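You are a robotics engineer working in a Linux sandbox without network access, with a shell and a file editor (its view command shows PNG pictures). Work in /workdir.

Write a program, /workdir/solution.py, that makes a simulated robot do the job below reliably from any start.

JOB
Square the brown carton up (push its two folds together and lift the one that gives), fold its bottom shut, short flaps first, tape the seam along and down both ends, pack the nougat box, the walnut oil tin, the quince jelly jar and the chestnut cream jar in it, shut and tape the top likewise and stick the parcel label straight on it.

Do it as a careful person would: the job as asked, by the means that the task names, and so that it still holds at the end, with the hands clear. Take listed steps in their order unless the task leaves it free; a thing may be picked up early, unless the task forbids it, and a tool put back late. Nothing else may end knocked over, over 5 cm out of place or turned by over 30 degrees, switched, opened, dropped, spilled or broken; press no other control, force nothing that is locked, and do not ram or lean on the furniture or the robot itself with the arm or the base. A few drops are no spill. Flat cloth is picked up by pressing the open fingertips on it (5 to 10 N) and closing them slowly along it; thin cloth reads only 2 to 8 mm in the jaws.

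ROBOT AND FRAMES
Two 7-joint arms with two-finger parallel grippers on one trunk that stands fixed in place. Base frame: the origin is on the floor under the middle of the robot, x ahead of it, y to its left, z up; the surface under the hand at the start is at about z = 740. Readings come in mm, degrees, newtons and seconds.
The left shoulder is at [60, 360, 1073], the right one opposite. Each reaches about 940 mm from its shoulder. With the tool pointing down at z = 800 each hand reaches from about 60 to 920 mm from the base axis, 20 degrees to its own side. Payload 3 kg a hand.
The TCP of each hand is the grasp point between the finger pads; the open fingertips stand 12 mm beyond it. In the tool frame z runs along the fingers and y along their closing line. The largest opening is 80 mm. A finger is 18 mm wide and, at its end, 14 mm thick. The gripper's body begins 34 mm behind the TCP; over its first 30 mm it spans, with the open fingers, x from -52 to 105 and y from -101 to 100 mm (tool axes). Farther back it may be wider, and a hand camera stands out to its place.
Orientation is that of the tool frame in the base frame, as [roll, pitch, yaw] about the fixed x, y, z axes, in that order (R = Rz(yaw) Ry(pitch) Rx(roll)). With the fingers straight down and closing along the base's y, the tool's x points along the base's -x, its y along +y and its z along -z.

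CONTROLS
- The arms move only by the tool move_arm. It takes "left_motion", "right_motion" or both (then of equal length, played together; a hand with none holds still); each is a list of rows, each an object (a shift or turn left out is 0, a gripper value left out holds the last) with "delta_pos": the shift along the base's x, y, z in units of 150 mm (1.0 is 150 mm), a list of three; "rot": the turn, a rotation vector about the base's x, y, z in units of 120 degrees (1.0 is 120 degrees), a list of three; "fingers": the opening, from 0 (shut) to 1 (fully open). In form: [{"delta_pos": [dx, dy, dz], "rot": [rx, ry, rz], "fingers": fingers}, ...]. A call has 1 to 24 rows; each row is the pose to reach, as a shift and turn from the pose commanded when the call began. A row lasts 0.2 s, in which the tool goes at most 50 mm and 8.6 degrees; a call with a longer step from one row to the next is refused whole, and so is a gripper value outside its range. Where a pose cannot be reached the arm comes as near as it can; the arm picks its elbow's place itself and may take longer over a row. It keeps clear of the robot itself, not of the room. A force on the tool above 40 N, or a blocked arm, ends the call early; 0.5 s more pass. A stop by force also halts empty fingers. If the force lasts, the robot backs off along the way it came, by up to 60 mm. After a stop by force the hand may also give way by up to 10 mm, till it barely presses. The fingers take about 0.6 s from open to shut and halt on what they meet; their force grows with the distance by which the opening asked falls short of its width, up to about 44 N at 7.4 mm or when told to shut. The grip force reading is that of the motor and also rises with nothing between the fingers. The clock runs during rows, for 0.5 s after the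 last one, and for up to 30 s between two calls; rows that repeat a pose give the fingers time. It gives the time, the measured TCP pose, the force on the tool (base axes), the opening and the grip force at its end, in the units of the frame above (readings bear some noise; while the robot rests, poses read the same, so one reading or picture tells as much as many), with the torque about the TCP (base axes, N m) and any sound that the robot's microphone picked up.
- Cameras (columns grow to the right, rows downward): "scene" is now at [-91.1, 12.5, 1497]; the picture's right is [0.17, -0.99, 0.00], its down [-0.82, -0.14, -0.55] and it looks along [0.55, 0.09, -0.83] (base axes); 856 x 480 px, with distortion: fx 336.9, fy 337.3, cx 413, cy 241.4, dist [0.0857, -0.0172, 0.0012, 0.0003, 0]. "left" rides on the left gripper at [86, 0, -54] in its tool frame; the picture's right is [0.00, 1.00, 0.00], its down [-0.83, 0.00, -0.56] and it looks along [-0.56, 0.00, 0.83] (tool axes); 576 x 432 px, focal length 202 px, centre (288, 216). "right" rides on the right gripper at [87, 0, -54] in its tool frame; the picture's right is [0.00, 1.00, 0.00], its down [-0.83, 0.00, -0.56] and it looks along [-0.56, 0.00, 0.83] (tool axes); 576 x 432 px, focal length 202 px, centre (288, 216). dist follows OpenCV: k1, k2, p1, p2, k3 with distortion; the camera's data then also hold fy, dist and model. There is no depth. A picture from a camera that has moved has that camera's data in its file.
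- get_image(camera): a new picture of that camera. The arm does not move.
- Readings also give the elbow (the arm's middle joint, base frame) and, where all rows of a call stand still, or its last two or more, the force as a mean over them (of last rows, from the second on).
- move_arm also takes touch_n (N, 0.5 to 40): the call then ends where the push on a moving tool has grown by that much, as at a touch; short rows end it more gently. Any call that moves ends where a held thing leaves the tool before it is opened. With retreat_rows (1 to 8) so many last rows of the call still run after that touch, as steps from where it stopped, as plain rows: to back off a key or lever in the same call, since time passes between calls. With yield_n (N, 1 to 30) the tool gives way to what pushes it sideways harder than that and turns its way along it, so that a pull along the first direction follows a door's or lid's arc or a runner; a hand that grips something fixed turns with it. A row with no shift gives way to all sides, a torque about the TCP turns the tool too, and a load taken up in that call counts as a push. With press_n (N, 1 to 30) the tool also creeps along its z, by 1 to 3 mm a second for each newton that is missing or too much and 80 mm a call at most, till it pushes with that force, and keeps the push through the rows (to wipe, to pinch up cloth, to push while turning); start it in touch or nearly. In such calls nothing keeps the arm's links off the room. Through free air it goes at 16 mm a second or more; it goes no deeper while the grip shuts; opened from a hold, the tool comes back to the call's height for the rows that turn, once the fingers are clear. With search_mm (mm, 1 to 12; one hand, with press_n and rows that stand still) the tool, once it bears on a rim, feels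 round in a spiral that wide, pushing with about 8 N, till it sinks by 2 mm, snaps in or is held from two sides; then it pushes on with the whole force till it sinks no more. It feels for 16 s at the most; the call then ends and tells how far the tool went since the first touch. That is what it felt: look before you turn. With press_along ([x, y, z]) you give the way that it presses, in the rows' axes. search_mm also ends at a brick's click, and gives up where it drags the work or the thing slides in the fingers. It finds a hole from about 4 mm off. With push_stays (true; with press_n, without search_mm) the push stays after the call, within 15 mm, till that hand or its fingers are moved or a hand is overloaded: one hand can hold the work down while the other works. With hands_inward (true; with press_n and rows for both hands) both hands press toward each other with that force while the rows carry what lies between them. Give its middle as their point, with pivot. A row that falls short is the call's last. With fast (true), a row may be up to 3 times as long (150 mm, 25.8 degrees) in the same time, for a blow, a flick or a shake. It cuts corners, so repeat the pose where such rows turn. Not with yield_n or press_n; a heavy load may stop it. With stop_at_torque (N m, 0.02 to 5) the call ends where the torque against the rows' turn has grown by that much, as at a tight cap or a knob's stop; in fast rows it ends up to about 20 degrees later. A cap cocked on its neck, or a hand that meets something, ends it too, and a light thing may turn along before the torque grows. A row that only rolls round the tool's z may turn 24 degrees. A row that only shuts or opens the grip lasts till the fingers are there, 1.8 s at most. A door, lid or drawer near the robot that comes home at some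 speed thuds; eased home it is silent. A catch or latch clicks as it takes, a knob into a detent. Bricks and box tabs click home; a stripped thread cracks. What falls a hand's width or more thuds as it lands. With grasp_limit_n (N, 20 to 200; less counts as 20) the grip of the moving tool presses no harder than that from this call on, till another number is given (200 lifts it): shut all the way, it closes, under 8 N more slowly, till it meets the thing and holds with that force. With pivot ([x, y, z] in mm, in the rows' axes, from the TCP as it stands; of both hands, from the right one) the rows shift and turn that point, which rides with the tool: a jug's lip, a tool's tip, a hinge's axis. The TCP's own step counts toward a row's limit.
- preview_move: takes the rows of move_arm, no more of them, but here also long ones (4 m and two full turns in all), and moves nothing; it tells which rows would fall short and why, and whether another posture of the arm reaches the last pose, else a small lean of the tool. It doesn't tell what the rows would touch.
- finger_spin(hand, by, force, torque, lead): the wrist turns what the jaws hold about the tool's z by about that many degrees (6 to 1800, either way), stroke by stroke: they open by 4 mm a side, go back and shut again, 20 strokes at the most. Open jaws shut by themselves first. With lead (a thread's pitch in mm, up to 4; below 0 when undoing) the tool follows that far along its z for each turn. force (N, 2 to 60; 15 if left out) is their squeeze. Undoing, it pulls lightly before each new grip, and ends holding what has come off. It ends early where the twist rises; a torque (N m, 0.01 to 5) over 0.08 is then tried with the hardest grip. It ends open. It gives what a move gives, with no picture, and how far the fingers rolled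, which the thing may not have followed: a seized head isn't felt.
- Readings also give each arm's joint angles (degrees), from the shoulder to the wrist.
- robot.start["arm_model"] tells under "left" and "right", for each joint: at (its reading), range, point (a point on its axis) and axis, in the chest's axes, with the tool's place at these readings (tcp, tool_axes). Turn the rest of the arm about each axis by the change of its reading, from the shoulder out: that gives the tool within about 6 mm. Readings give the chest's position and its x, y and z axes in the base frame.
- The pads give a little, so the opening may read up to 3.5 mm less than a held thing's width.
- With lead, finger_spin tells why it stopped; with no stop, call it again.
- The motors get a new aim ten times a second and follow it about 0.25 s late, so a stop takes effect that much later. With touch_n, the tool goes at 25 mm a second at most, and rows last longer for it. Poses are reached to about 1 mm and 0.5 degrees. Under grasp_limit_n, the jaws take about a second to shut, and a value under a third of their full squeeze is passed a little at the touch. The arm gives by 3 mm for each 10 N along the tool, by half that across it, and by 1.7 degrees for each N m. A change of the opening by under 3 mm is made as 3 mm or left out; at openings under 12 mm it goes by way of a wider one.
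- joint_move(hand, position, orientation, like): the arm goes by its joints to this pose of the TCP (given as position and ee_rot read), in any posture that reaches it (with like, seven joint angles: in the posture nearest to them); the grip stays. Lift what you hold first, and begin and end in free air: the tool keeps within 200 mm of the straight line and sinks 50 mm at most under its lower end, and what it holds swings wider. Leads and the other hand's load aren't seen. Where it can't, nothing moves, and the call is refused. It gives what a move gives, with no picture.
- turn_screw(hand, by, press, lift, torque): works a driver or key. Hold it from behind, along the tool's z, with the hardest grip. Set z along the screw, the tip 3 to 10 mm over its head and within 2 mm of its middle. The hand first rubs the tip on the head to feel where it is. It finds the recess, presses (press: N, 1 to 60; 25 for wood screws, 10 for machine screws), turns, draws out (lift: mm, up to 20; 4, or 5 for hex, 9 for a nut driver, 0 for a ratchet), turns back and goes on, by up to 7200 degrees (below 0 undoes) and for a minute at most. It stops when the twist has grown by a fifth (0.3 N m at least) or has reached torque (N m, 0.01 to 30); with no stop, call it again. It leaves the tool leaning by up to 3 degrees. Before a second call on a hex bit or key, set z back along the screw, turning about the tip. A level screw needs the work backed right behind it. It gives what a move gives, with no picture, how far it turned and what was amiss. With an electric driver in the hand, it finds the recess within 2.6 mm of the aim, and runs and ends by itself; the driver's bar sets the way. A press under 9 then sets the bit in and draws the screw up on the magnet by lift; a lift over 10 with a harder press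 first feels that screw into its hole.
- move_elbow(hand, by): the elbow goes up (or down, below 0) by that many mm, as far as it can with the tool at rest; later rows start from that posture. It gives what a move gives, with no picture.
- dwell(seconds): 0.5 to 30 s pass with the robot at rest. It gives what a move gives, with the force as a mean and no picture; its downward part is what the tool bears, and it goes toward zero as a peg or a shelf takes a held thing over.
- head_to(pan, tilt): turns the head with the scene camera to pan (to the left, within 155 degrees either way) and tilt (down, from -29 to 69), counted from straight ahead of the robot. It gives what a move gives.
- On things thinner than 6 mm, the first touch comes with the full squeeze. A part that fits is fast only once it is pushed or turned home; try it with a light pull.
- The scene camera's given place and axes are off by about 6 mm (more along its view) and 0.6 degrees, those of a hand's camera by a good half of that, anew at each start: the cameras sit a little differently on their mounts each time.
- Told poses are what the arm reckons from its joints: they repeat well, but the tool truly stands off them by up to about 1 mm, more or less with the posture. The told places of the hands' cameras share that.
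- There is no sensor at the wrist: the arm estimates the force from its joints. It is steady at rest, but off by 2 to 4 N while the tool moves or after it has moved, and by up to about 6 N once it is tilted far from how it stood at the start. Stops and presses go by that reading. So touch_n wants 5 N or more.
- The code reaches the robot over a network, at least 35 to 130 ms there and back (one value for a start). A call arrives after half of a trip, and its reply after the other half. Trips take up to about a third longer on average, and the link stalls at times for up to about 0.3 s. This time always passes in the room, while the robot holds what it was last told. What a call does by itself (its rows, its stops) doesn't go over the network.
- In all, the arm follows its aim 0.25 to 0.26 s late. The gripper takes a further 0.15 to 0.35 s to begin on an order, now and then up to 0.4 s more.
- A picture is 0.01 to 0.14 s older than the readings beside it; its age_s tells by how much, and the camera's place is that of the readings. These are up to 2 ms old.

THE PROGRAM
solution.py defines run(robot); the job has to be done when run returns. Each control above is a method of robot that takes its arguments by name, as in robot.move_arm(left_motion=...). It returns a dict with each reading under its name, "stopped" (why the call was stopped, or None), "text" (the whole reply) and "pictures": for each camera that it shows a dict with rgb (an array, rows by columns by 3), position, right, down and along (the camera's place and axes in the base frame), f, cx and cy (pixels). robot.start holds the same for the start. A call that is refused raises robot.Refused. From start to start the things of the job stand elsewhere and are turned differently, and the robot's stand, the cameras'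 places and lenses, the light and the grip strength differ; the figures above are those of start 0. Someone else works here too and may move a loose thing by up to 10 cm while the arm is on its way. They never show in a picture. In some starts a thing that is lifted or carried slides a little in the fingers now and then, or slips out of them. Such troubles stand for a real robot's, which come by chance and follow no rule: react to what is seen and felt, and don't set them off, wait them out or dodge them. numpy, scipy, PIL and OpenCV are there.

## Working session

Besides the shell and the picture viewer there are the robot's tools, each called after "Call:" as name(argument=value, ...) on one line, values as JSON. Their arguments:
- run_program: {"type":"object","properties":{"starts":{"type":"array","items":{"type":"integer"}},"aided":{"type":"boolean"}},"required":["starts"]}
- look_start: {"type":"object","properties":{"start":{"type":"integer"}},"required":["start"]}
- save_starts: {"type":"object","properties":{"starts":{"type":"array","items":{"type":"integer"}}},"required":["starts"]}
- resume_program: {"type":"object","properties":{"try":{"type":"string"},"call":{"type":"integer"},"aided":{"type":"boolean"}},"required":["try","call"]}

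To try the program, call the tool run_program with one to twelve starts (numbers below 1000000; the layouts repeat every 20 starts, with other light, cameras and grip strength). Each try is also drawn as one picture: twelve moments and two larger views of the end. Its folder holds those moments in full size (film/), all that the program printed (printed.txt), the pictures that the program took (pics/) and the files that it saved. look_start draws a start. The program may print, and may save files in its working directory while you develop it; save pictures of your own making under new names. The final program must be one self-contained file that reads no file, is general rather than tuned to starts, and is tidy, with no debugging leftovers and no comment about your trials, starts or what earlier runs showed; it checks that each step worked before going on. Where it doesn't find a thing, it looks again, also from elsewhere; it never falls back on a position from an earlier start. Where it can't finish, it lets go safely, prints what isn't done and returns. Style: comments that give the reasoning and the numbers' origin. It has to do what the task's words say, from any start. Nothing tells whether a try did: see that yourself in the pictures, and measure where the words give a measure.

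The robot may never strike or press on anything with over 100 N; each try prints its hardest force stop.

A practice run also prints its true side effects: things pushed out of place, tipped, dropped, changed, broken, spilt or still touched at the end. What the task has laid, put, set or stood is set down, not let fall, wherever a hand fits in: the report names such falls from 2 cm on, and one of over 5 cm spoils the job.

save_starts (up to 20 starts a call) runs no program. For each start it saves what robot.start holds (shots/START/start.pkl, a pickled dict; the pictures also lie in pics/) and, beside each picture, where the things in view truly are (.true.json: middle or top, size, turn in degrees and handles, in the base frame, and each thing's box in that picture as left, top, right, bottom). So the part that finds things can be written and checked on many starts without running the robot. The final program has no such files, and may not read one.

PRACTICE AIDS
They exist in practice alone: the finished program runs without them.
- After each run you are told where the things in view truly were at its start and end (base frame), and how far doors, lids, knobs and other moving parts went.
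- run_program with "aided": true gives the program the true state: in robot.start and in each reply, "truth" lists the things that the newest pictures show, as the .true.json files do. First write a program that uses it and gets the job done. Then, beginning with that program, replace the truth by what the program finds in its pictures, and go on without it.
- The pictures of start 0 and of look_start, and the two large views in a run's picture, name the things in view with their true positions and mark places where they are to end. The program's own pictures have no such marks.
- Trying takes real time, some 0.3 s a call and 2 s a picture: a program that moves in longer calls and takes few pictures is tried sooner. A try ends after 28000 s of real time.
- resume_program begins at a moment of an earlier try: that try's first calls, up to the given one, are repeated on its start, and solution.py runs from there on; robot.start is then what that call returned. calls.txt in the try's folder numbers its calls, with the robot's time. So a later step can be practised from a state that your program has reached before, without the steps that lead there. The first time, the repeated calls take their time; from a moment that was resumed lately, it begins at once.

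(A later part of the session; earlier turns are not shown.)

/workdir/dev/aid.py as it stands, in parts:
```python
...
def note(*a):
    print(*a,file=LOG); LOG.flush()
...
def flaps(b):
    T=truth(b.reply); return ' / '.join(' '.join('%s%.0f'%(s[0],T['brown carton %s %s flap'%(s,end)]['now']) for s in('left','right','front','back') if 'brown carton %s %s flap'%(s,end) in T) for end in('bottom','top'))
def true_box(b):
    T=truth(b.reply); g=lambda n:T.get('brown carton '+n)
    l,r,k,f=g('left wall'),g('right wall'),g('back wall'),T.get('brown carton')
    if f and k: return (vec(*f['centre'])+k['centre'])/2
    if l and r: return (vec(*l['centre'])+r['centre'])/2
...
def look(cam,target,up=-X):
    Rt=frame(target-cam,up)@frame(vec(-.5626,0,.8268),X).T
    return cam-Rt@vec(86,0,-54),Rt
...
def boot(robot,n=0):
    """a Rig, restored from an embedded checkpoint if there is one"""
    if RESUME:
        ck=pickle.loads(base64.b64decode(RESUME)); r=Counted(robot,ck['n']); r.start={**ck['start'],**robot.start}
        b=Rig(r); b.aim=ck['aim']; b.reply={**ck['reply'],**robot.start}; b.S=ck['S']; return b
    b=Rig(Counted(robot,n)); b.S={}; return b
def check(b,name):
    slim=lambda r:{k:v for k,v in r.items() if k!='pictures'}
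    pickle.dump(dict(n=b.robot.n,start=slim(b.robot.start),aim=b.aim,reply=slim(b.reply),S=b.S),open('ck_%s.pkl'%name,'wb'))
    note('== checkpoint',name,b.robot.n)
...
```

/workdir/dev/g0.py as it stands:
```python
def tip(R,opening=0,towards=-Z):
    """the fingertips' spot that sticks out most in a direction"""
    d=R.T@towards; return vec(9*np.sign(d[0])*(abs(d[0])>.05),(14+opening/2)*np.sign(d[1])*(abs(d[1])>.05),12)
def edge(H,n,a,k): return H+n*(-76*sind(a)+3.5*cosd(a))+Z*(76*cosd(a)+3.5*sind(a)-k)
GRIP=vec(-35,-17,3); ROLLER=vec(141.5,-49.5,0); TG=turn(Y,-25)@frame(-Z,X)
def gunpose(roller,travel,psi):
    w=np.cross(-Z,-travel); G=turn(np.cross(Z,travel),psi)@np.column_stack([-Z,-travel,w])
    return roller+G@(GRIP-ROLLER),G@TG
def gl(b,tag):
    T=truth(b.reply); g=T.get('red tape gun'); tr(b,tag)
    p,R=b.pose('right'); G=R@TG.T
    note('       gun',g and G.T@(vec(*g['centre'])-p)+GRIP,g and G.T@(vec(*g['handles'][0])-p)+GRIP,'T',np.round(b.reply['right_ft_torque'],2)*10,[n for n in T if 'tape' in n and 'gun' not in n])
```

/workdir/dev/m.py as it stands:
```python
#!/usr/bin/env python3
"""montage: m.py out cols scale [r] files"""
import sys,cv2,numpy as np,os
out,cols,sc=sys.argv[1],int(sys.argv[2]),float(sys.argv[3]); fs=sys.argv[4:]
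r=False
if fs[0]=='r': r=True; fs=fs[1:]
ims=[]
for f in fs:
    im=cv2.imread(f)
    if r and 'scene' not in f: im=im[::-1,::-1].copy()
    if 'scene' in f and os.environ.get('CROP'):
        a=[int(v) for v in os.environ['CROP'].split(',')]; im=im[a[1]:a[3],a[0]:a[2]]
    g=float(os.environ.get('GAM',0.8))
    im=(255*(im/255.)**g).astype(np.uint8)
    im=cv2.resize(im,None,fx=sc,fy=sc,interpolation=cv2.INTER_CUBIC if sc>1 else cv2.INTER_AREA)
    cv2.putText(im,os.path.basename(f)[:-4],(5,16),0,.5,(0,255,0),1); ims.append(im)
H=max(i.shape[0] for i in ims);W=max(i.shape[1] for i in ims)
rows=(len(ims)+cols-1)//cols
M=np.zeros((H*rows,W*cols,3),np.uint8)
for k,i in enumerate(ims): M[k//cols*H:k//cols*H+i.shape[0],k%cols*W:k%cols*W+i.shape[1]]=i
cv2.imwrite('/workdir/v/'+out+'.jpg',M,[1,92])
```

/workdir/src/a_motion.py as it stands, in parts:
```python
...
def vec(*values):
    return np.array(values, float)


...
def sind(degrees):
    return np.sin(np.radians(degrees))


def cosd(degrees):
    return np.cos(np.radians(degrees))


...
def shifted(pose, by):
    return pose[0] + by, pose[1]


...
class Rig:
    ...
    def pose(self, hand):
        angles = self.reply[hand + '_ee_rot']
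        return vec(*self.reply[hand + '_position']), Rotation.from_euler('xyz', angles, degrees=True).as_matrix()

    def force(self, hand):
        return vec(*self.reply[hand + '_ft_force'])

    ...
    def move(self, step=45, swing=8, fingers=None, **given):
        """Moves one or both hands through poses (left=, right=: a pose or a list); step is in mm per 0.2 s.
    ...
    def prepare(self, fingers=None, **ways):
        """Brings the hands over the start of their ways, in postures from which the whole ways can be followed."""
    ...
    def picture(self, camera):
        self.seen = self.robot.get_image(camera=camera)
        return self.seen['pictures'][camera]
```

View /workdir/v/a.jpg

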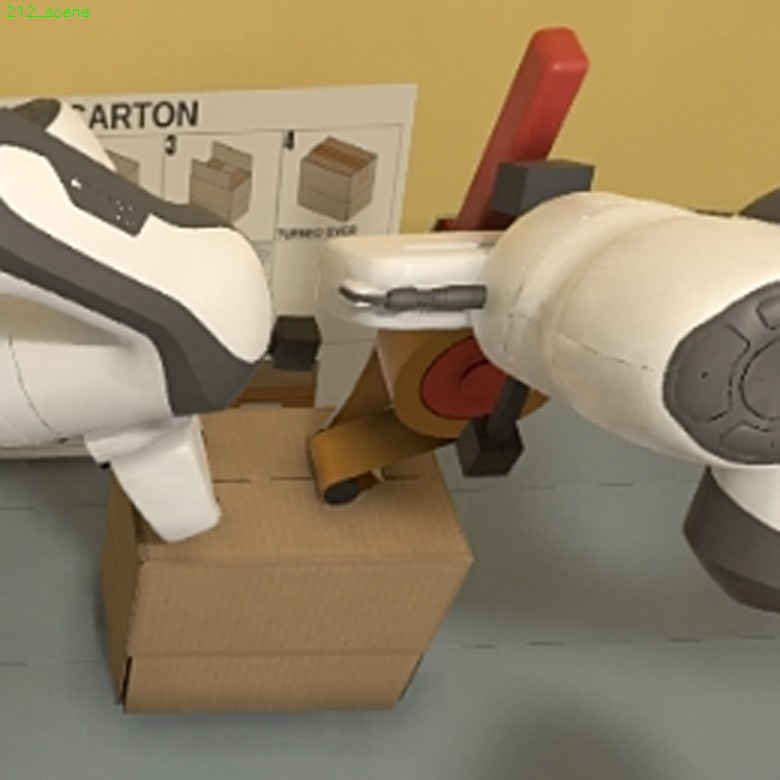

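View /workdir/runs/048_start6/film.png

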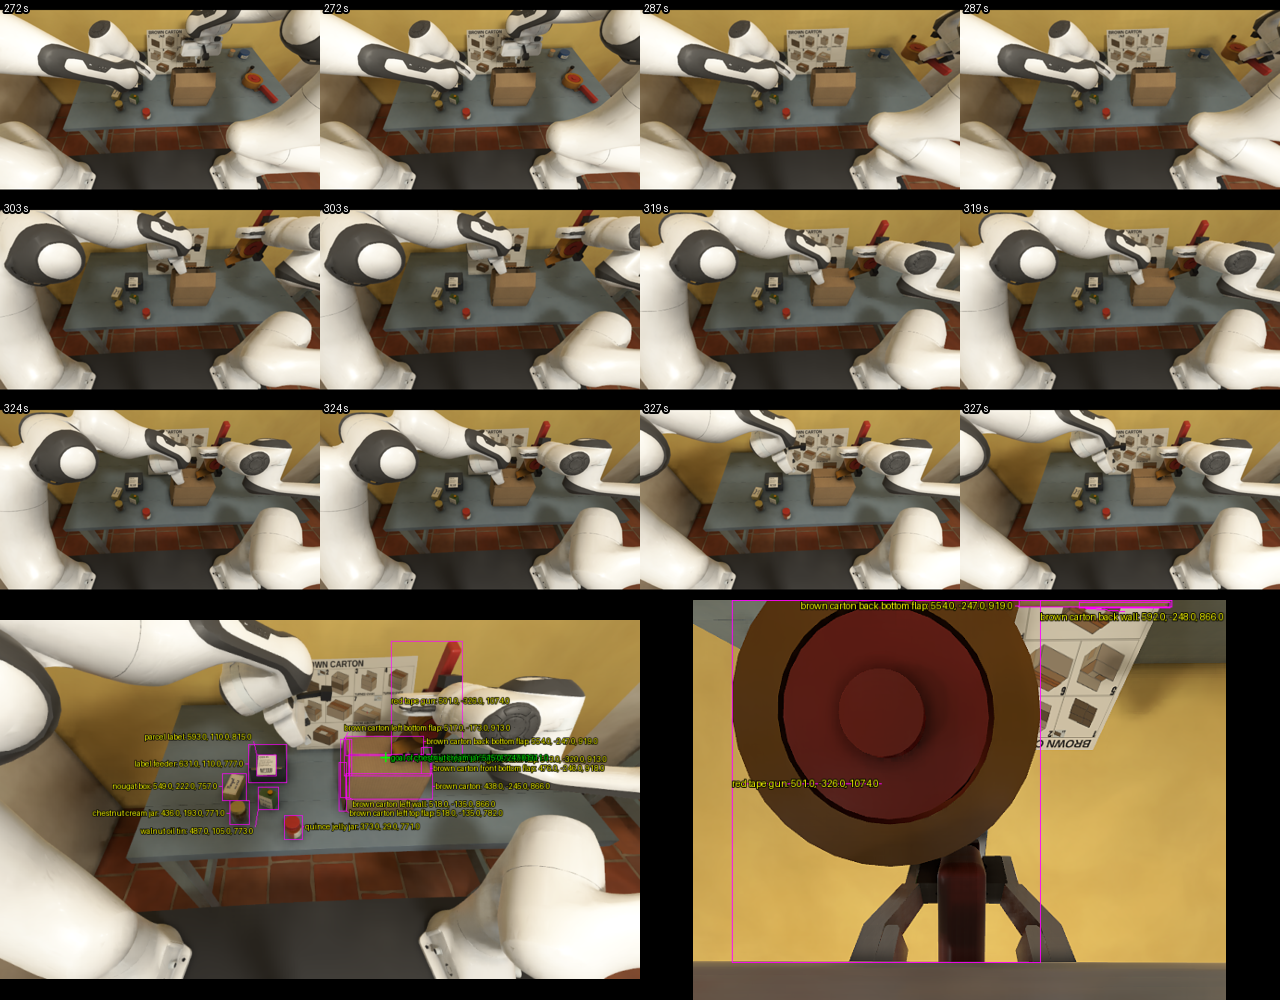

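```bash
cd /workdir; cat > dev/h2.py <<'E'
def run(robot):
    b=boot(robot)
    c,u,off=b.S['c'],b.S['u'],b.S['off']; v=np.cross(Z,u)
    P=lambda s,z,psi:gunpose(c+Z*(54.5+z)-u*s+v*off,-u,psi)
    b.move(left=shifted(b.aim['left'],-u*150+Z*50))
    for x in (-10,10,30,50,70,90):
        b.move(right=P(x,10,0),step=5); gl(b,'x%d'%x)
    b.picture('scene'); check(b,'x90')
    b.move(right=P(90,25,0),step=3); gl(b,'up'); b.picture('scene')
    b.move(right=P(90,50,0),step=5); gl(b,'up'); b.picture('scene')
    b.move(right=P(90,100,0),step=10); gl(b,'up'); b.picture('scene')
E
dev/rs 48 free src/a_motion.py dev/aid.py dev/g0.py dev/h2.py
```

```text
048_start6 call 167
```

Call:
resume_program(try="048_start6", call=167, aided=true)

```text
start 6: the program ran to its end; ended at 343 s after 14 calls; force stops 0; side effects: pc gun is still touched; picture: runs/049_start6/film.png
truly, at the start (base frame, mm): brown carton middle [485.0, -125.0, 742.0], turned -90.0 degrees; nougat box middle [549.0, 222.0, 757.0], turned -14.0 degrees; brown carton inside top [440.0, -125.0, 818.0], turned -90.0 degrees; walnut oil tin middle [487.0, 105.0, 773.0], turned -118.0 degrees; quince jelly jar middle [373.0, 29.0, 771.0], turned -16.0 degrees; chestnut cream jar middle [436.0, 193.0, 771.0], turned 61.0 degrees; parcel label middle [593.0, 110.0, 815.0], turned -90.0 degrees; brown carton back top flap middle [574.0, -275.0, 751.0], turned to 0.0 degrees (shut 90.0, open 0.0); brown carton back wall middle [485.0, -275.0, 751.0], turned to 178.0 degrees (shut 90.0, open 0.0); label feeder middle [631.0, 110.0, 777.0], turned -90.0 degrees; leaflet middle [834.0, -200.0, 873.0], turned -90.0 degrees; brown carton front top flap middle [574.0, -125.0, 742.0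], turned to 0.0 degrees (shut 90.0, open 0.0); brown carton left top flap middle [570.0, -90.0, 748.0], turned to 0.0 degrees (shut 90.0, open 0.0); brown carton back bottom flap middle [396.0, -275.0, 751.0], turned to 0.0 degrees (shut 90.0, open 0.0); brown carton left wall middle [485.0, -90.0, 748.0], turned to 2.0 degrees (shut 90.0, open 0.0); red tape gun middle [514.0, -526.0, 769.0], turned 10.0 degrees
truly, at the end (base frame, mm): brown carton middle [439.0, -245.0, 866.0], turned -91.0 degrees; nougat box middle [549.0, 222.0, 757.0], turned -14.0 degrees; brown carton inside top [516.0, -247.0, 911.0], turned -91.0 degrees; walnut oil tin middle [487.0, 105.0, 773.0], turned -118.0 degrees; quince jelly jar middle [373.0, 29.0, 771.0], turned -16.0 degrees; chestnut cream jar middle [436.0, 193.0, 771.0], turned 61.0 degrees; parcel label middle [593.0, 110.0, 815.0], turned -90.0 degrees; red tape gun middle [504.0, -206.0, 1163.0], turned -2.0 degrees; brown carton left bottom flap middle [518.0, -173.0, 913.0], turned to 89.7 degrees (shut 90.0, open 0.0); brown carton front bottom flap middle [478.0, -246.0, 917.0], turned to 89.7 degrees (shut 90.0, open 0.0); brown carton back bottom flap middle [555.0, -247.0, 918.0], turned to 88.0 degrees (shut 90.0, open 0.0); label feeder middle [631.0, 110.0, 777.0], turned -90.0 degrees; brown carton right bottom flap middle [514.0, -320.0, 913.0], turned to 89.7 degrees (shut 90.0, open 0.0); brown carton left wall middle [519.0, -135.0, 866.0], turned to 90.2 degrees (shut 90.0, open 0.0); brown carton back wall middle [593.0, -248.0, 866.0], turned to 89.8 degrees (shut 90.0, open 0.0); brown carton right wall middle [514.0, -358.0, 866.0], turned to 90.2 degrees (shut 90.0, open 0.0)
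truly, parts that move: brown carton back top flap turns from 90 (shut) to 0 (open) degrees: 0 at the start, 0 to 0 on the way, 0 at the end; brown carton back wall turns from 90 (shut) to 0 (open) degrees: 178 at the start, 89.8 to 178 on the way, 89.8 at the end; brown carton front top flap turns from 90 (shut) to 0 (open) degrees: 0 at the start, -0.5 to 0.6 on the way, -0.4 at the end; brown carton left top flap turns from 90 (shut) to 0 (open) degrees: 0 at the start, 0 to 0 on the way, -0 at the end; brown carton back bottom flap turns from 90 (shut) to 0 (open) degrees: 0 at the start, 0 to 89.7 on the way, 88 at the end; brown carton left wall turns from 90 (shut) to 0 (open) degrees: 2 at the start, 2 to 90.2 on the way, 90.2 at the end; brown carton left bottom flap turns from 90 (shut) to 0 (open) degrees: 89.3 at the start, 89.3 to 89.7 on the way, 89.7 at the end; brown carton front bottom flap turns from 90 (shut) to 0 (open) degrees: 83.3 at the start, 83.3 to 89.9 on the way, 89.7 at the end
```

```bash
cd /workdir; d=$(ls -d runs/* | tail -1); cat $d/log.txt; CROP=380,20,680,280 python3 dev/m.py a 2 2.2 $d/pics/*scene.png
```

```text
x-10 #169 th90 l90 f89 b88 / r0 f-0 [ 516.  -246.5  866. ] (-91.0, 90) L [ 2. -0. -1.] R [-3. -2.  6.] heard: rip
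       gun [-0.3  0.9 -3.2] [-93.3 -17.2   3.4] T [2.8 0.7 3.5] []
x10 #170 th90 l90 f90 b88 / r0 f-0 [ 516.  -246.5  866. ] (-91.0, 90) L [ 0.  0. -1.] R [-2. -2.  7.] heard: rip
       gun [ 0.7  0.6 -3.9] [-93.3 -17.3   3.6] T [2.1 1.7 1.6] []
x30 #171 th90 l90 f90 b88 / r0 f-0 [ 516.  -246.5  866. ] (-91.0, 90) L [ 2.  1. -1.] R [-2. -0.  3.] heard: rip
       gun [ 0.5  0.9 -2.9] [-93.5 -17.    3.5] T [0.3 2.5 2. ] []
x50 #172 th90 l90 f90 b88 / l-0 f-0 [ 516.  -246.5  866. ] (-91.0, 90) L [ 2.  1. -1.] R [-2. -1.  4.] heard: rip
       gun [ 0.4 -0.1 -4. ] [-93.6 -17.    3.3] T [1.2 0.2 2.7] []
x70 #173 th90 l90 f90 b88 / l-0 f-0 [ 516.  -246.5  866. ] (-91.0, 90) L [ 1.  0. -0.] R [-1. -0.  1.] heard: rip
       gun [ 0.4  0.3 -3.3] [-93.6 -16.5   4. ] T [ 1.6 -0.1  0.8] []
x90 #174 th90 l90 f90 b88 / l-0 f-0 [ 516.  -246.5  866. ] (-91.0, 90) L [-1.  2. -1.] R [-3. -1.  4.] heard: rip
       gun [ 0.4  0.2 -3.7] [-93.6 -17.7   3.7] T [1.7 2.3 2.3] []
== checkpoint x90 175
up #176 th90 l90 r90 f90 b88 / l-0 [ 516.  -246.5  866. ] (-91.0, 90) L [-1.  2. -1.] R [-1.  1. -2.]
       gun [-0.1  0.5 -3. ] [-93.1 -17.2   4.3] T [-1.3  0.1  0.1] []
up #178 th90 l90 r90 f90 b88 / l-0 [ 516.  -246.5  866. ] (-91.0, 90) L [-1.  1.  0.] R [-1.  1. -4.]
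       gun [-0.3  0.6 -3.2] [-93.3 -17.1   4.1] T [-0.1 -2.6 -0.3] []
up #180 th90 l90 r90 f90 b88 /  [ 516.  -246.5  866. ] (-91.0, 90) L [ 0.  1. -1.] R [-3.  1. -3.] heard: snap
       gun [-0.4  0.7 -2.9] [-93.4 -17.    3.4] T [ 0.6 -0.7 -1.1] []
```

View /workdir/v/a.jpg

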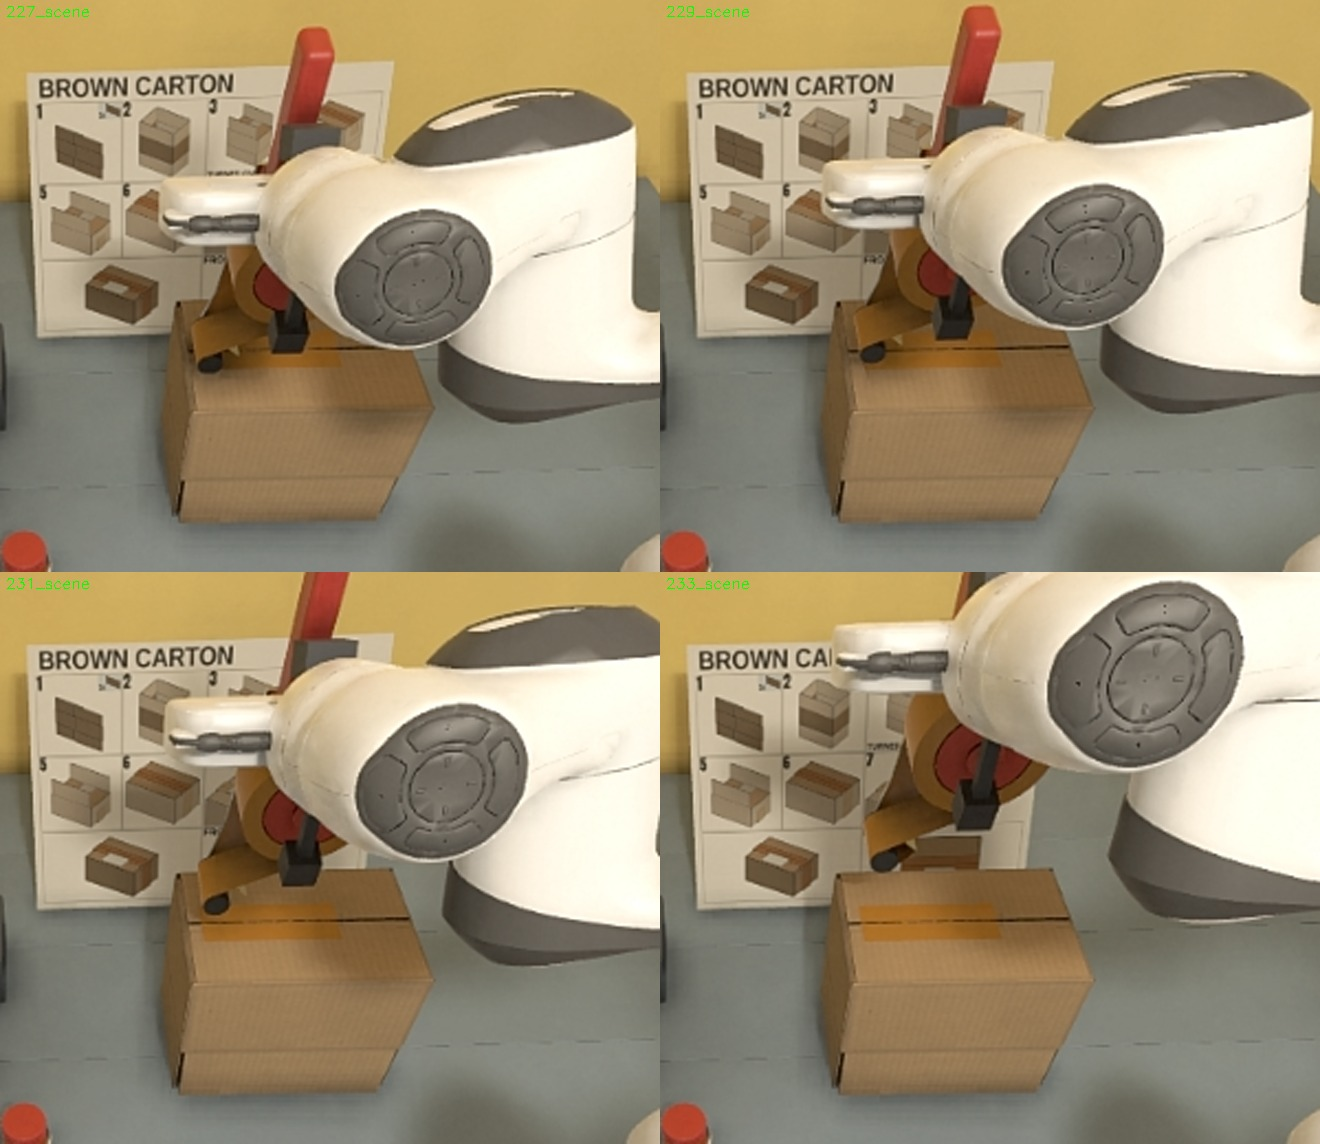

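```bash
cd /workdir
cat > dev/h3.py <<'E'
def snd(b):
    return [k for k in b.reply['text'].split('\n') if 'hear' in k]
def run(robot):
    b=boot(robot)
    c,u,off=b.S['c'],b.S['u'],b.S['off']; v=np.cross(Z,u)
    P=lambda s,z,psi,w=0:gunpose(c+Z*(54.5+z)-u*s+v*(off+w),-u,psi)
    for z in range(40,100,5):
        b.move(right=P(90,z,0),step=5); note('lift',z,snd(b))
        if snd(b): break
    b.move(right=P(-100,40,0,48))
    x=-100
    for z in (14,13,12.5,12,11.5,11,10.5,10,9):
        b.move(right=P(x,z,0,48),step=3); s=snd(b); x+=12; b.move(right=P(x,z,0,48),step=4); s2=snd(b); b.reply=robot.dwell(seconds=.6); note('z',z,b.pose('right')[0][2]-b.aim['right'][0][2],b.force('right'),s,s2)
    b.move(right=P(x,9,-34,48),step=4,swing=4); note('tilt',snd(b),b.force('right'))
    for k in range(1,14):
        b.move(right=P(x+5*k,9+3*k,-34-min(3*k,20),48),step=4,swing=4); note('k',k,snd(b),b.force('right'))
        if 'snap' in ''.join(snd(b)): break
    b.move(right=P(x+70,60,0,48)); b.move(right=P(80,30,0,-48)); b.move(right=P(80,9,0,-48),step=3); note('down',snd(b))
    b.move(right=P(50,9,0,-48),step=4); note('back',snd(b)); b.move(right=P(20,9,0,-48),step=4); note('back',snd(b))
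    b.move(right=P(-70,9,0,-48),step=30); note('back fast',snd(b))
    b.move(right=P(-70,100,0,-48)); note('lift',snd(b))
    b.move(right=P(-330,100,0,-48)); b.picture('scene')
    lk=look(c-u*60+Z*260,c,up=u); b.prepare(left=[lk]); b.move(left=lk); b.picture('left')
E
dev/rs 49 x90 src/a_motion.py dev/aid.py dev/g0.py dev/h3.py
```

```text
049_start6 call 175
```

Call:
resume_program(try="049_start6", call=175, aided=true)

```text
start 6: the program ran to its end; ended at 420 s after 68 calls; force stops 0; side effects: pc gun is still touched; picture: runs/050_start6/film.png
truly, at the start (base frame, mm): brown carton middle [485.0, -125.0, 742.0], turned -90.0 degrees; nougat box middle [549.0, 222.0, 757.0], turned -14.0 degrees; brown carton inside top [440.0, -125.0, 818.0], turned -90.0 degrees; walnut oil tin middle [487.0, 105.0, 773.0], turned -118.0 degrees; quince jelly jar middle [373.0, 29.0, 771.0], turned -16.0 degrees; chestnut cream jar middle [436.0, 193.0, 771.0], turned 61.0 degrees; parcel label middle [593.0, 110.0, 815.0], turned -90.0 degrees; brown carton back top flap middle [574.0, -275.0, 751.0], turned to 0.0 degrees (shut 90.0, open 0.0); brown carton back wall middle [485.0, -275.0, 751.0], turned to 178.0 degrees (shut 90.0, open 0.0); label feeder middle [631.0, 110.0, 777.0], turned -90.0 degrees; leaflet middle [834.0, -200.0, 873.0], turned -90.0 degrees; brown carton front top flap middle [574.0, -125.0, 742.0], turned to 0.0 degrees (shut 90.0, open 0.0); brown carton left top flap middle [570.0, -90.0, 748.0], turned to 0.0 degrees (shut 90.0, open 0.0); brown carton back bottom flap middle [396.0, -275.0, 751.0], turned to 0.0 degrees (shut 90.0, open 0.0); brown carton left wall middle [485.0, -90.0, 748.0], turned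 to 2.0 degrees (shut 90.0, open 0.0); red tape gun middle [514.0, -526.0, 769.0], turned 10.0 degrees
truly, at the end (base frame, mm): brown carton middle [437.0, -245.0, 866.0], turned -91.0 degrees; nougat box middle [549.0, 222.0, 757.0], turned -14.0 degrees; brown carton inside top [514.0, -247.0, 911.0], turned -91.0 degrees; walnut oil tin middle [487.0, 105.0, 773.0], turned -118.0 degrees; quince jelly jar middle [373.0, 29.0, 771.0], turned -16.0 degrees; chestnut cream jar middle [436.0, 193.0, 771.0], turned 61.0 degrees; parcel label middle [593.0, 110.0, 815.0], turned -90.0 degrees; red tape gun middle [447.0, -625.0, 1161.0], turned 101.0 degrees; brown carton left bottom flap middle [516.0, -173.0, 913.0], turned to 90.0 degrees (shut 90.0, open 0.0); brown carton back bottom flap middle [552.0, -247.0, 917.0], turned to 90.3 degrees (shut 90.0, open 0.0); brown carton front bottom flap middle [475.0, -246.0, 917.0], turned to 89.7 degrees (shut 90.0, open 0.0); brown carton left wall middle [516.0, -134.0, 866.0], turned to 90.2 degrees (shut 90.0, open 0.0); brown carton right bottom flap middle [512.0, -320.0, 913.0], turned to 90.0 degrees (shut 90.0, open 0.0); brown carton left top flap middle [516.0, -134.0, 782.0], turned to -0.0 degrees (shut 90.0, open 0.0); brown carton front top flap middle [438.0, -245.0, 778.0], turned to 1.4 degrees (shut 90.0, open 0.0); brown carton right top flap middle [511.0, -358.0, 782.0], turned to 0.0 degrees (shut 90.0, open 0.0)
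truly, parts that move: brown carton back top flap turns from 90 (shut) to 0 (open) degrees: 0 at the start, 0 to 0 on the way, 0 at the end; brown carton back wall turns from 90 (shut) to 0 (open) degrees: 178 at the start, 89.8 to 178 on the way, 89.8 at the end; brown carton front top flap turns from 90 (shut) to 0 (open) degrees: 0 at the start, -0.5 to 3.7 on the way, 1.4 at the end; brown carton left top flap turns from 90 (shut) to 0 (open) degrees: 0 at the start, 0 to 0 on the way, -0 at the end; brown carton back bottom flap turns from 90 (shut) to 0 (open) degrees: 0 at the start, 0 to 90.4 on the way, 90.3 at the end; brown carton left wall turns from 90 (shut) to 0 (open) degrees: 2 at the start, 2 to 90.2 on the way, 90.2 at the end; brown carton left bottom flap turns from 90 (shut) to 0 (open) degrees: 89.6 at the start, 89.6 to 90 on the way, 90 at the end; brown carton right bottom flap turns from 90 (shut) to 0 (open) degrees: 89.6 at the start, 89.6 to 90 on the way, 90 at the end
```

```bash
cd /workdir; d=$(ls -d runs/* | tail -1); cat $d/log.txt; CROP=380,60,680,280 python3 dev/m.py a 2 1.6 $d/pics/*.png
```

```text
lift 40 []
lift 45 []
lift 50 []
lift 55 []
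lift 60 []
lift 65 []
lift 70 []
lift 75 []
lift 80 []
lift 85 []
lift 90 []
lift 95 []
z 14 -0.20000000000004547 [-3.3  1.1 -3.6] [] []
z 13 0.40000000000009095 [-1.   1.4 -2.4] [] []
z 12.5 0.599999999999909 [-0.6  0.2 -1.9] [] []
z 12 0.7000000000000455 [-0.7 -0.6  3.4] [] []
z 11.5 1.2000000000000455 [-2.1 -0.8  3.6] [] []
z 11 2.099999999999909 [-0.9 -2.2  4.6] [] []
z 10.5 2.400000000000091 [-0.5 -0.4  7.1] [] []
z 10 2.900000000000091 [-0.3 -1.3  7.3] [] []
z 9 3.599999999999909 [-0.9 -1.  10.3] [] []
tilt [] [-1.6  1.3  0.4]
k 1 [] [-2.   1.9 -2.4]
k 2 [] [-1.1 -0.2 -2.1]
k 3 [] [-2.5 -0.5 -2.4]
k 4 [] [-1.6 -1.9  4.3]
k 5 [] [-0.8 -5.6 16.9]
k 6 [] [-0.1 -7.7 21.4]
k 7 [] [-1.2 -7.4 23.8]
k 8 [] [-0.4 -5.5 17. ]
k 9 [] [-1.6 -1.5  6.7]
k 10 [] [-2.8 -0.2 -2.7]
k 11 [] [-1.6  0.  -2.5]
k 12 [] [-1.3  0.3 -2.4]
k 13 [] [-2.   1.2 -3.8]
down []
back []
back []
back fast []
lift []
plan left 22 [ 49.  12.  -4. 106.  56.  41.  97.]
swing left [ 47.  12.  -2. 106.  55.  41.  97.] None
```

View /workdir/v/a.jpg

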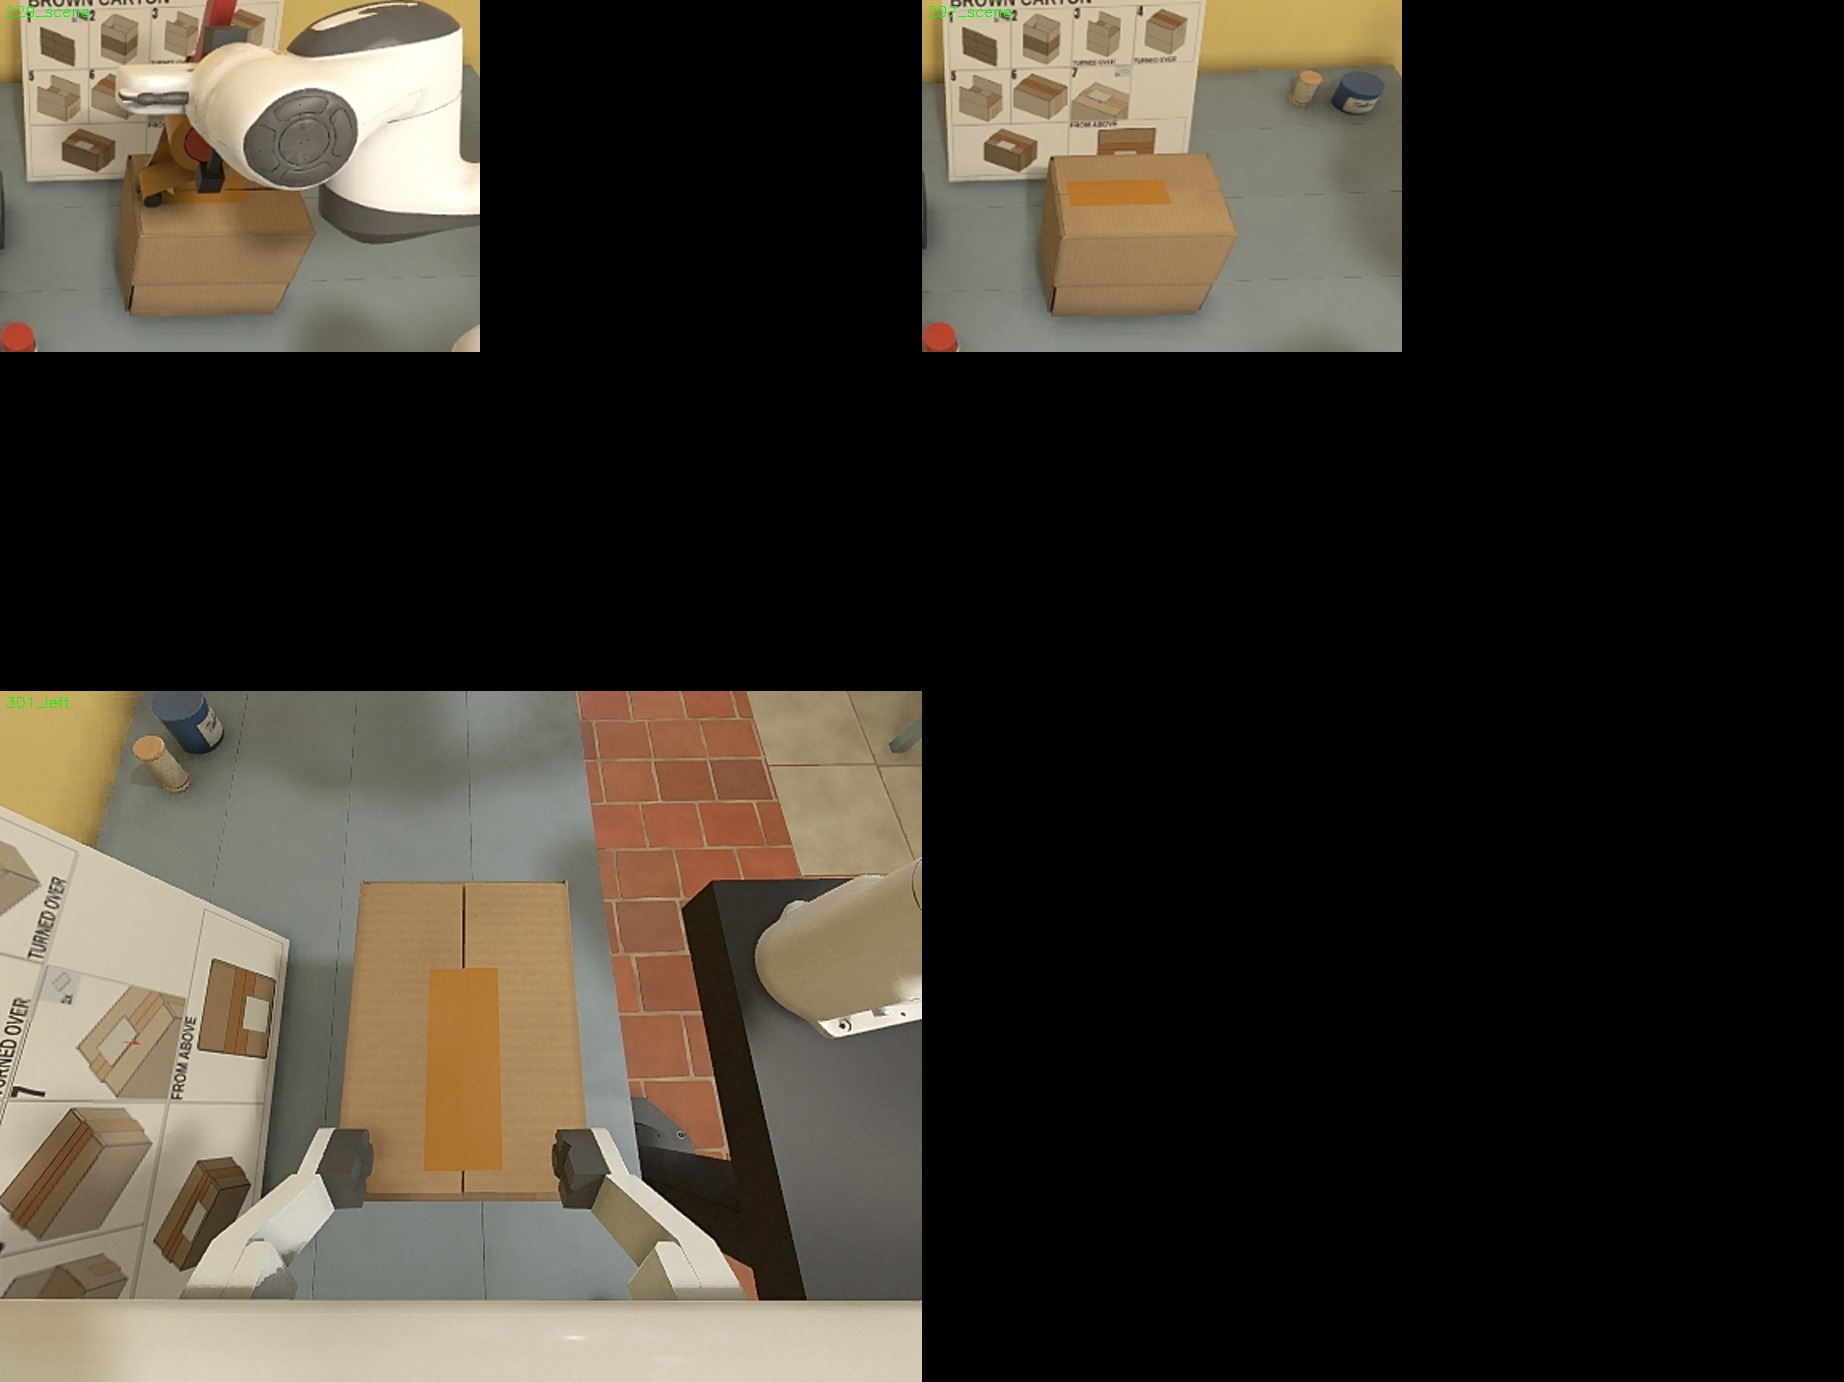

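```bash
cd /workdir; cat > dev/h3.py <<'E'
def snd(b):
    return [k for k in b.reply['text'].split('\n') if 'hear' in k]
def run(robot):
    b=boot(robot)
    c,u,off=b.S['c'],b.S['u'],b.S['off']; v=np.cross(Z,u)
    P=lambda s,z,psi,w=0:gunpose(c+Z*(54.5+z)-u*s+v*(off+w),-u,psi)
    for z in (90,95,100,105,110):
        b.move(right=P(90,z,0),step=10); note('lift',z,snd(b))
        if snd(b): break
    b.move(right=P(-105,40,0,8))
    x=-105
    for z in (15,14,13.3,12.6,12,11,10):
        b.move(right=P(x,z,0,8),step=3); s=snd(b); x+=6; b.move(right=P(x,z,0,8),step=3); s2=snd(b); b.reply=robot.dwell(seconds=.6); note('z',z,round(b.pose('right')[0][2]-b.aim['right'][0][2],1),b.force('right'),s,s2)
    check(b,'t')
    for psi in (-30,-40,-45,-50,-55,-60):
        b.move(right=P(x,10,psi,8),step=6,swing=3); note('tilt',psi,snd(b),b.force('right'))
    b.picture('scene')
    for z in (30,60,90,120): b.move(right=P(x,z,-50,8)); note('lift',z,snd(b))
    b.move(right=P(-330,120,0)); b.picture('scene')
    lk=look(c-u*60+Z*260,c,up=u); b.prepare(left=[lk]); b.move(left=lk); b.picture('left')
E
dev/rs 49 x90 src/a_motion.py dev/aid.py dev/g0.py dev/h3.py
cat > dev/show <<'E'
#!/bin/bash
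# show cols scale : last run's log + montage of its pictures (without the resumed start's)
cd /workdir; d=$(ls -d runs/* | tail -1); cat $d/log.txt; [ -n "$1" ] && python3 dev/m.py a $1 $2 $(ls $d/pics/*.png | tail -${3:-20})
true
E
chmod +x dev/show
```

```text
049_start6 call 175
```

Call:
resume_program(try="049_start6", call=175, aided=true)

```text
start 6: the program ran to its end; ended at 387 s after 42 calls; force stops 0; side effects: pc gun is still touched; picture: runs/051_start6/film.png
truly, at the start (base frame, mm): brown carton middle [485.0, -125.0, 742.0], turned -90.0 degrees; nougat box middle [549.0, 222.0, 757.0], turned -14.0 degrees; brown carton inside top [440.0, -125.0, 818.0], turned -90.0 degrees; walnut oil tin middle [487.0, 105.0, 773.0], turned -118.0 degrees; quince jelly jar middle [373.0, 29.0, 771.0], turned -16.0 degrees; chestnut cream jar middle [436.0, 193.0, 771.0], turned 61.0 degrees; parcel label middle [593.0, 110.0, 815.0], turned -90.0 degrees; brown carton back top flap middle [574.0, -275.0, 751.0], turned to 0.0 degrees (shut 90.0, open 0.0); brown carton back wall middle [485.0, -275.0, 751.0], turned to 178.0 degrees (shut 90.0, open 0.0); label feeder middle [631.0, 110.0, 777.0], turned -90.0 degrees; leaflet middle [834.0, -200.0, 873.0], turned -90.0 degrees; brown carton front top flap middle [574.0, -125.0, 742.0], turned to 0.0 degrees (shut 90.0, open 0.0); brown carton left top flap middle [570.0, -90.0, 748.0], turned to 0.0 degrees (shut 90.0, open 0.0); brown carton back bottom flap middle [396.0, -275.0, 751.0], turned to 0.0 degrees (shut 90.0, open 0.0); brown carton left wall middle [485.0, -90.0, 748.0], turned to 2.0 degrees (shut 90.0, open 0.0); red tape gun middle [514.0, -526.0, 769.0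], turned 10.0 degrees
truly, at the end (base frame, mm): brown carton middle [438.0, -244.0, 866.0], turned -91.0 degrees; nougat box middle [549.0, 222.0, 757.0], turned -14.0 degrees; brown carton inside top [515.0, -246.0, 911.0], turned -91.0 degrees; walnut oil tin middle [487.0, 105.0, 773.0], turned -118.0 degrees; quince jelly jar middle [373.0, 29.0, 771.0], turned -16.0 degrees; chestnut cream jar middle [436.0, 193.0, 771.0], turned 61.0 degrees; parcel label middle [593.0, 110.0, 815.0], turned -90.0 degrees; red tape gun middle [496.0, -626.0, 1182.0], turned 0.0 degrees; brown carton left bottom flap middle [517.0, -172.0, 913.0], turned to 89.7 degrees (shut 90.0, open 0.0); brown carton back bottom flap middle [554.0, -246.0, 918.0], turned to 88.8 degrees (shut 90.0, open 0.0); brown carton front bottom flap middle [476.0, -245.0, 917.0], turned to 89.7 degrees (shut 90.0, open 0.0); brown carton left wall middle [518.0, -134.0, 866.0], turned to 90.2 degrees (shut 90.0, open 0.0); brown carton right bottom flap middle [513.0, -319.0, 913.0], turned to 89.7 degrees (shut 90.0, open 0.0); brown carton back wall middle [592.0, -247.0, 866.0], turned to 89.8 degrees (shut 90.0, open 0.0); brown carton left top flap middle [518.0, -134.0, 782.0], turned to -0.0 degrees (shut 90.0, open 0.0); brown carton right wall middle [513.0, -358.0, 866.0], turned to 90.2 degrees (shut 90.0, open 0.0)
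truly, parts that move: brown carton back top flap turns from 90 (shut) to 0 (open) degrees: 0 at the start, 0 to 1 on the way, 1 at the end; brown carton back wall turns from 90 (shut) to 0 (open) degrees: 178 at the start, 89.8 to 178 on the way, 89.8 at the end; brown carton front top flap turns from 90 (shut) to 0 (open) degrees: 0 at the start, -0.4 to 0.4 on the way, 0.4 at the end; brown carton left top flap turns from 90 (shut) to 0 (open) degrees: 0 at the start, 0 to 0 on the way, -0 at the end; brown carton back bottom flap turns from 90 (shut) to 0 (open) degrees: 0 at the start, 0 to 88.8 on the way, 88.8 at the end; brown carton left wall turns from 90 (shut) to 0 (open) degrees: 2 at the start, 2 to 90.2 on the way, 90.2 at the end; brown carton left bottom flap turns from 90 (shut) to 0 (open) degrees: 89.7 at the start, 89.7 to 89.7 on the way, 89.7 at the end; brown carton front bottom flap turns from 90 (shut) to 0 (open) degrees: 89.7 at the start, 89.7 to 89.7 on the way, 89.7 at the end
```

```bash
cd /workdir; CROP=380,40,720,280 dev/show 3 1 3
```

```text
lift 90 []
lift 95 []
lift 100 ['heard: snap']
z 15 0.3 [-2.5  1.1 -3.7] [] []
z 14 0.0 [-2.1  0.1 -2.9] [] []
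z 13.3 0.6 [-2.2  0.2 -3.8] [] []
z 12.6 0.5 [-3.   0.9 -3.3] [] []
z 12 0.8 [-2.8  0.5  0.1] [] ['heard: rip']
z 11 1.5 [-3.2  0.8  4.4] [] ['heard: rip']
z 10 2.4 [-2.6 -1.1  5.3] [] []
== checkpoint t 193
tilt -30 ['heard: rip'] [-0.6  1.2 -0.6]
tilt -40 [] [-1.3  0.1 -0.1]
tilt -45 [] [-1.8  0.6  0.5]
tilt -50 ['heard: snap'] [-2.3 -0.1  0.9]
tilt -55 [] [ 0.3 -0.7  3.6]
tilt -60 [] [-0.4 -2.4  3.7]
lift 30 []
lift 60 []
lift 90 []
lift 120 []
plan left 22 [ 49.  12.  -4. 106.  56.  41.  97.]
swing left [ 47.  12.  -3. 106.  55.  41.  97.] None
```

View /workdir/v/a.jpg

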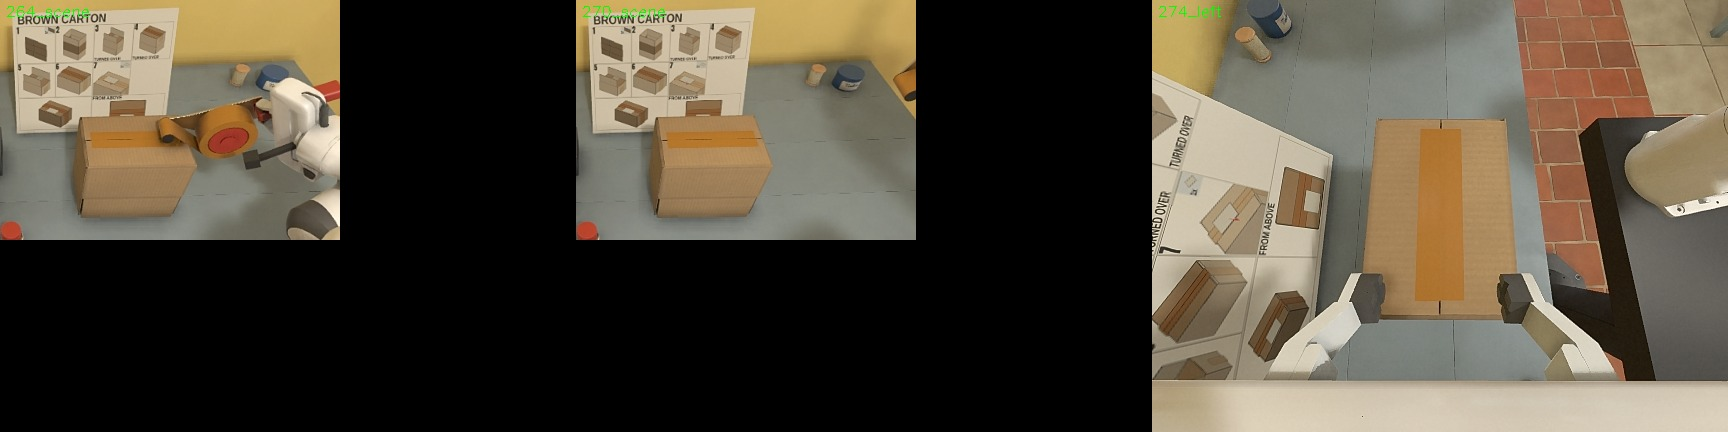

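```bash
cd /workdir
cat > dev/h4.py <<'E'
def snd(b):
    return [k for k in b.reply['text'].split('\n') if 'hear' in k]
def run(robot):
    b=boot(robot)
    c,u,off=b.S['c'],b.S['u'],b.S['off']; v=np.cross(Z,u)
    P=lambda s,z,psi,w=0:gunpose(c+Z*(54.5+z)-u*s+v*(off+w),-u,psi)
    def st(tag): 
        s=snd(b); note(tag,b.force('right'),true_box(b),s)
    b.move(left=shifted(b.aim['left'],vec(-100,200,50)))
    b.move(right=P(90,16,0),step=5); b.move(right=P(90,16,52)); st('turned')
    b.move(right=P(90,9,52),step=3); st('down')
    for x in (100,110): b.move(right=P(x,9,52),step=3); st('x%d'%x)
    for a in (0,15,30,45,60,75,90): b.move(right=P(113.5+9.5*sind(a),9.5*cosd(a),52),step=3); st('a%d'%a)
    for k in range(1,7): b.move(right=P(123-2*k,-9*k,52),step=4); st('wall%d'%(-9*k))
    b.move(right=P(140,-50,52)); b.move(right=P(140,120,52)); st('away'); b.move(right=P(-200,140,0))
    lk=look(c-u*300+Z*150,c-u*113,up=Z); b.prepare(left=[lk]); b.move(left=lk); b.picture('left')
E
dev/rs 49 x90 src/a_motion.py dev/aid.py dev/g0.py dev/h4.py
```

```text
049_start6 call 175
```

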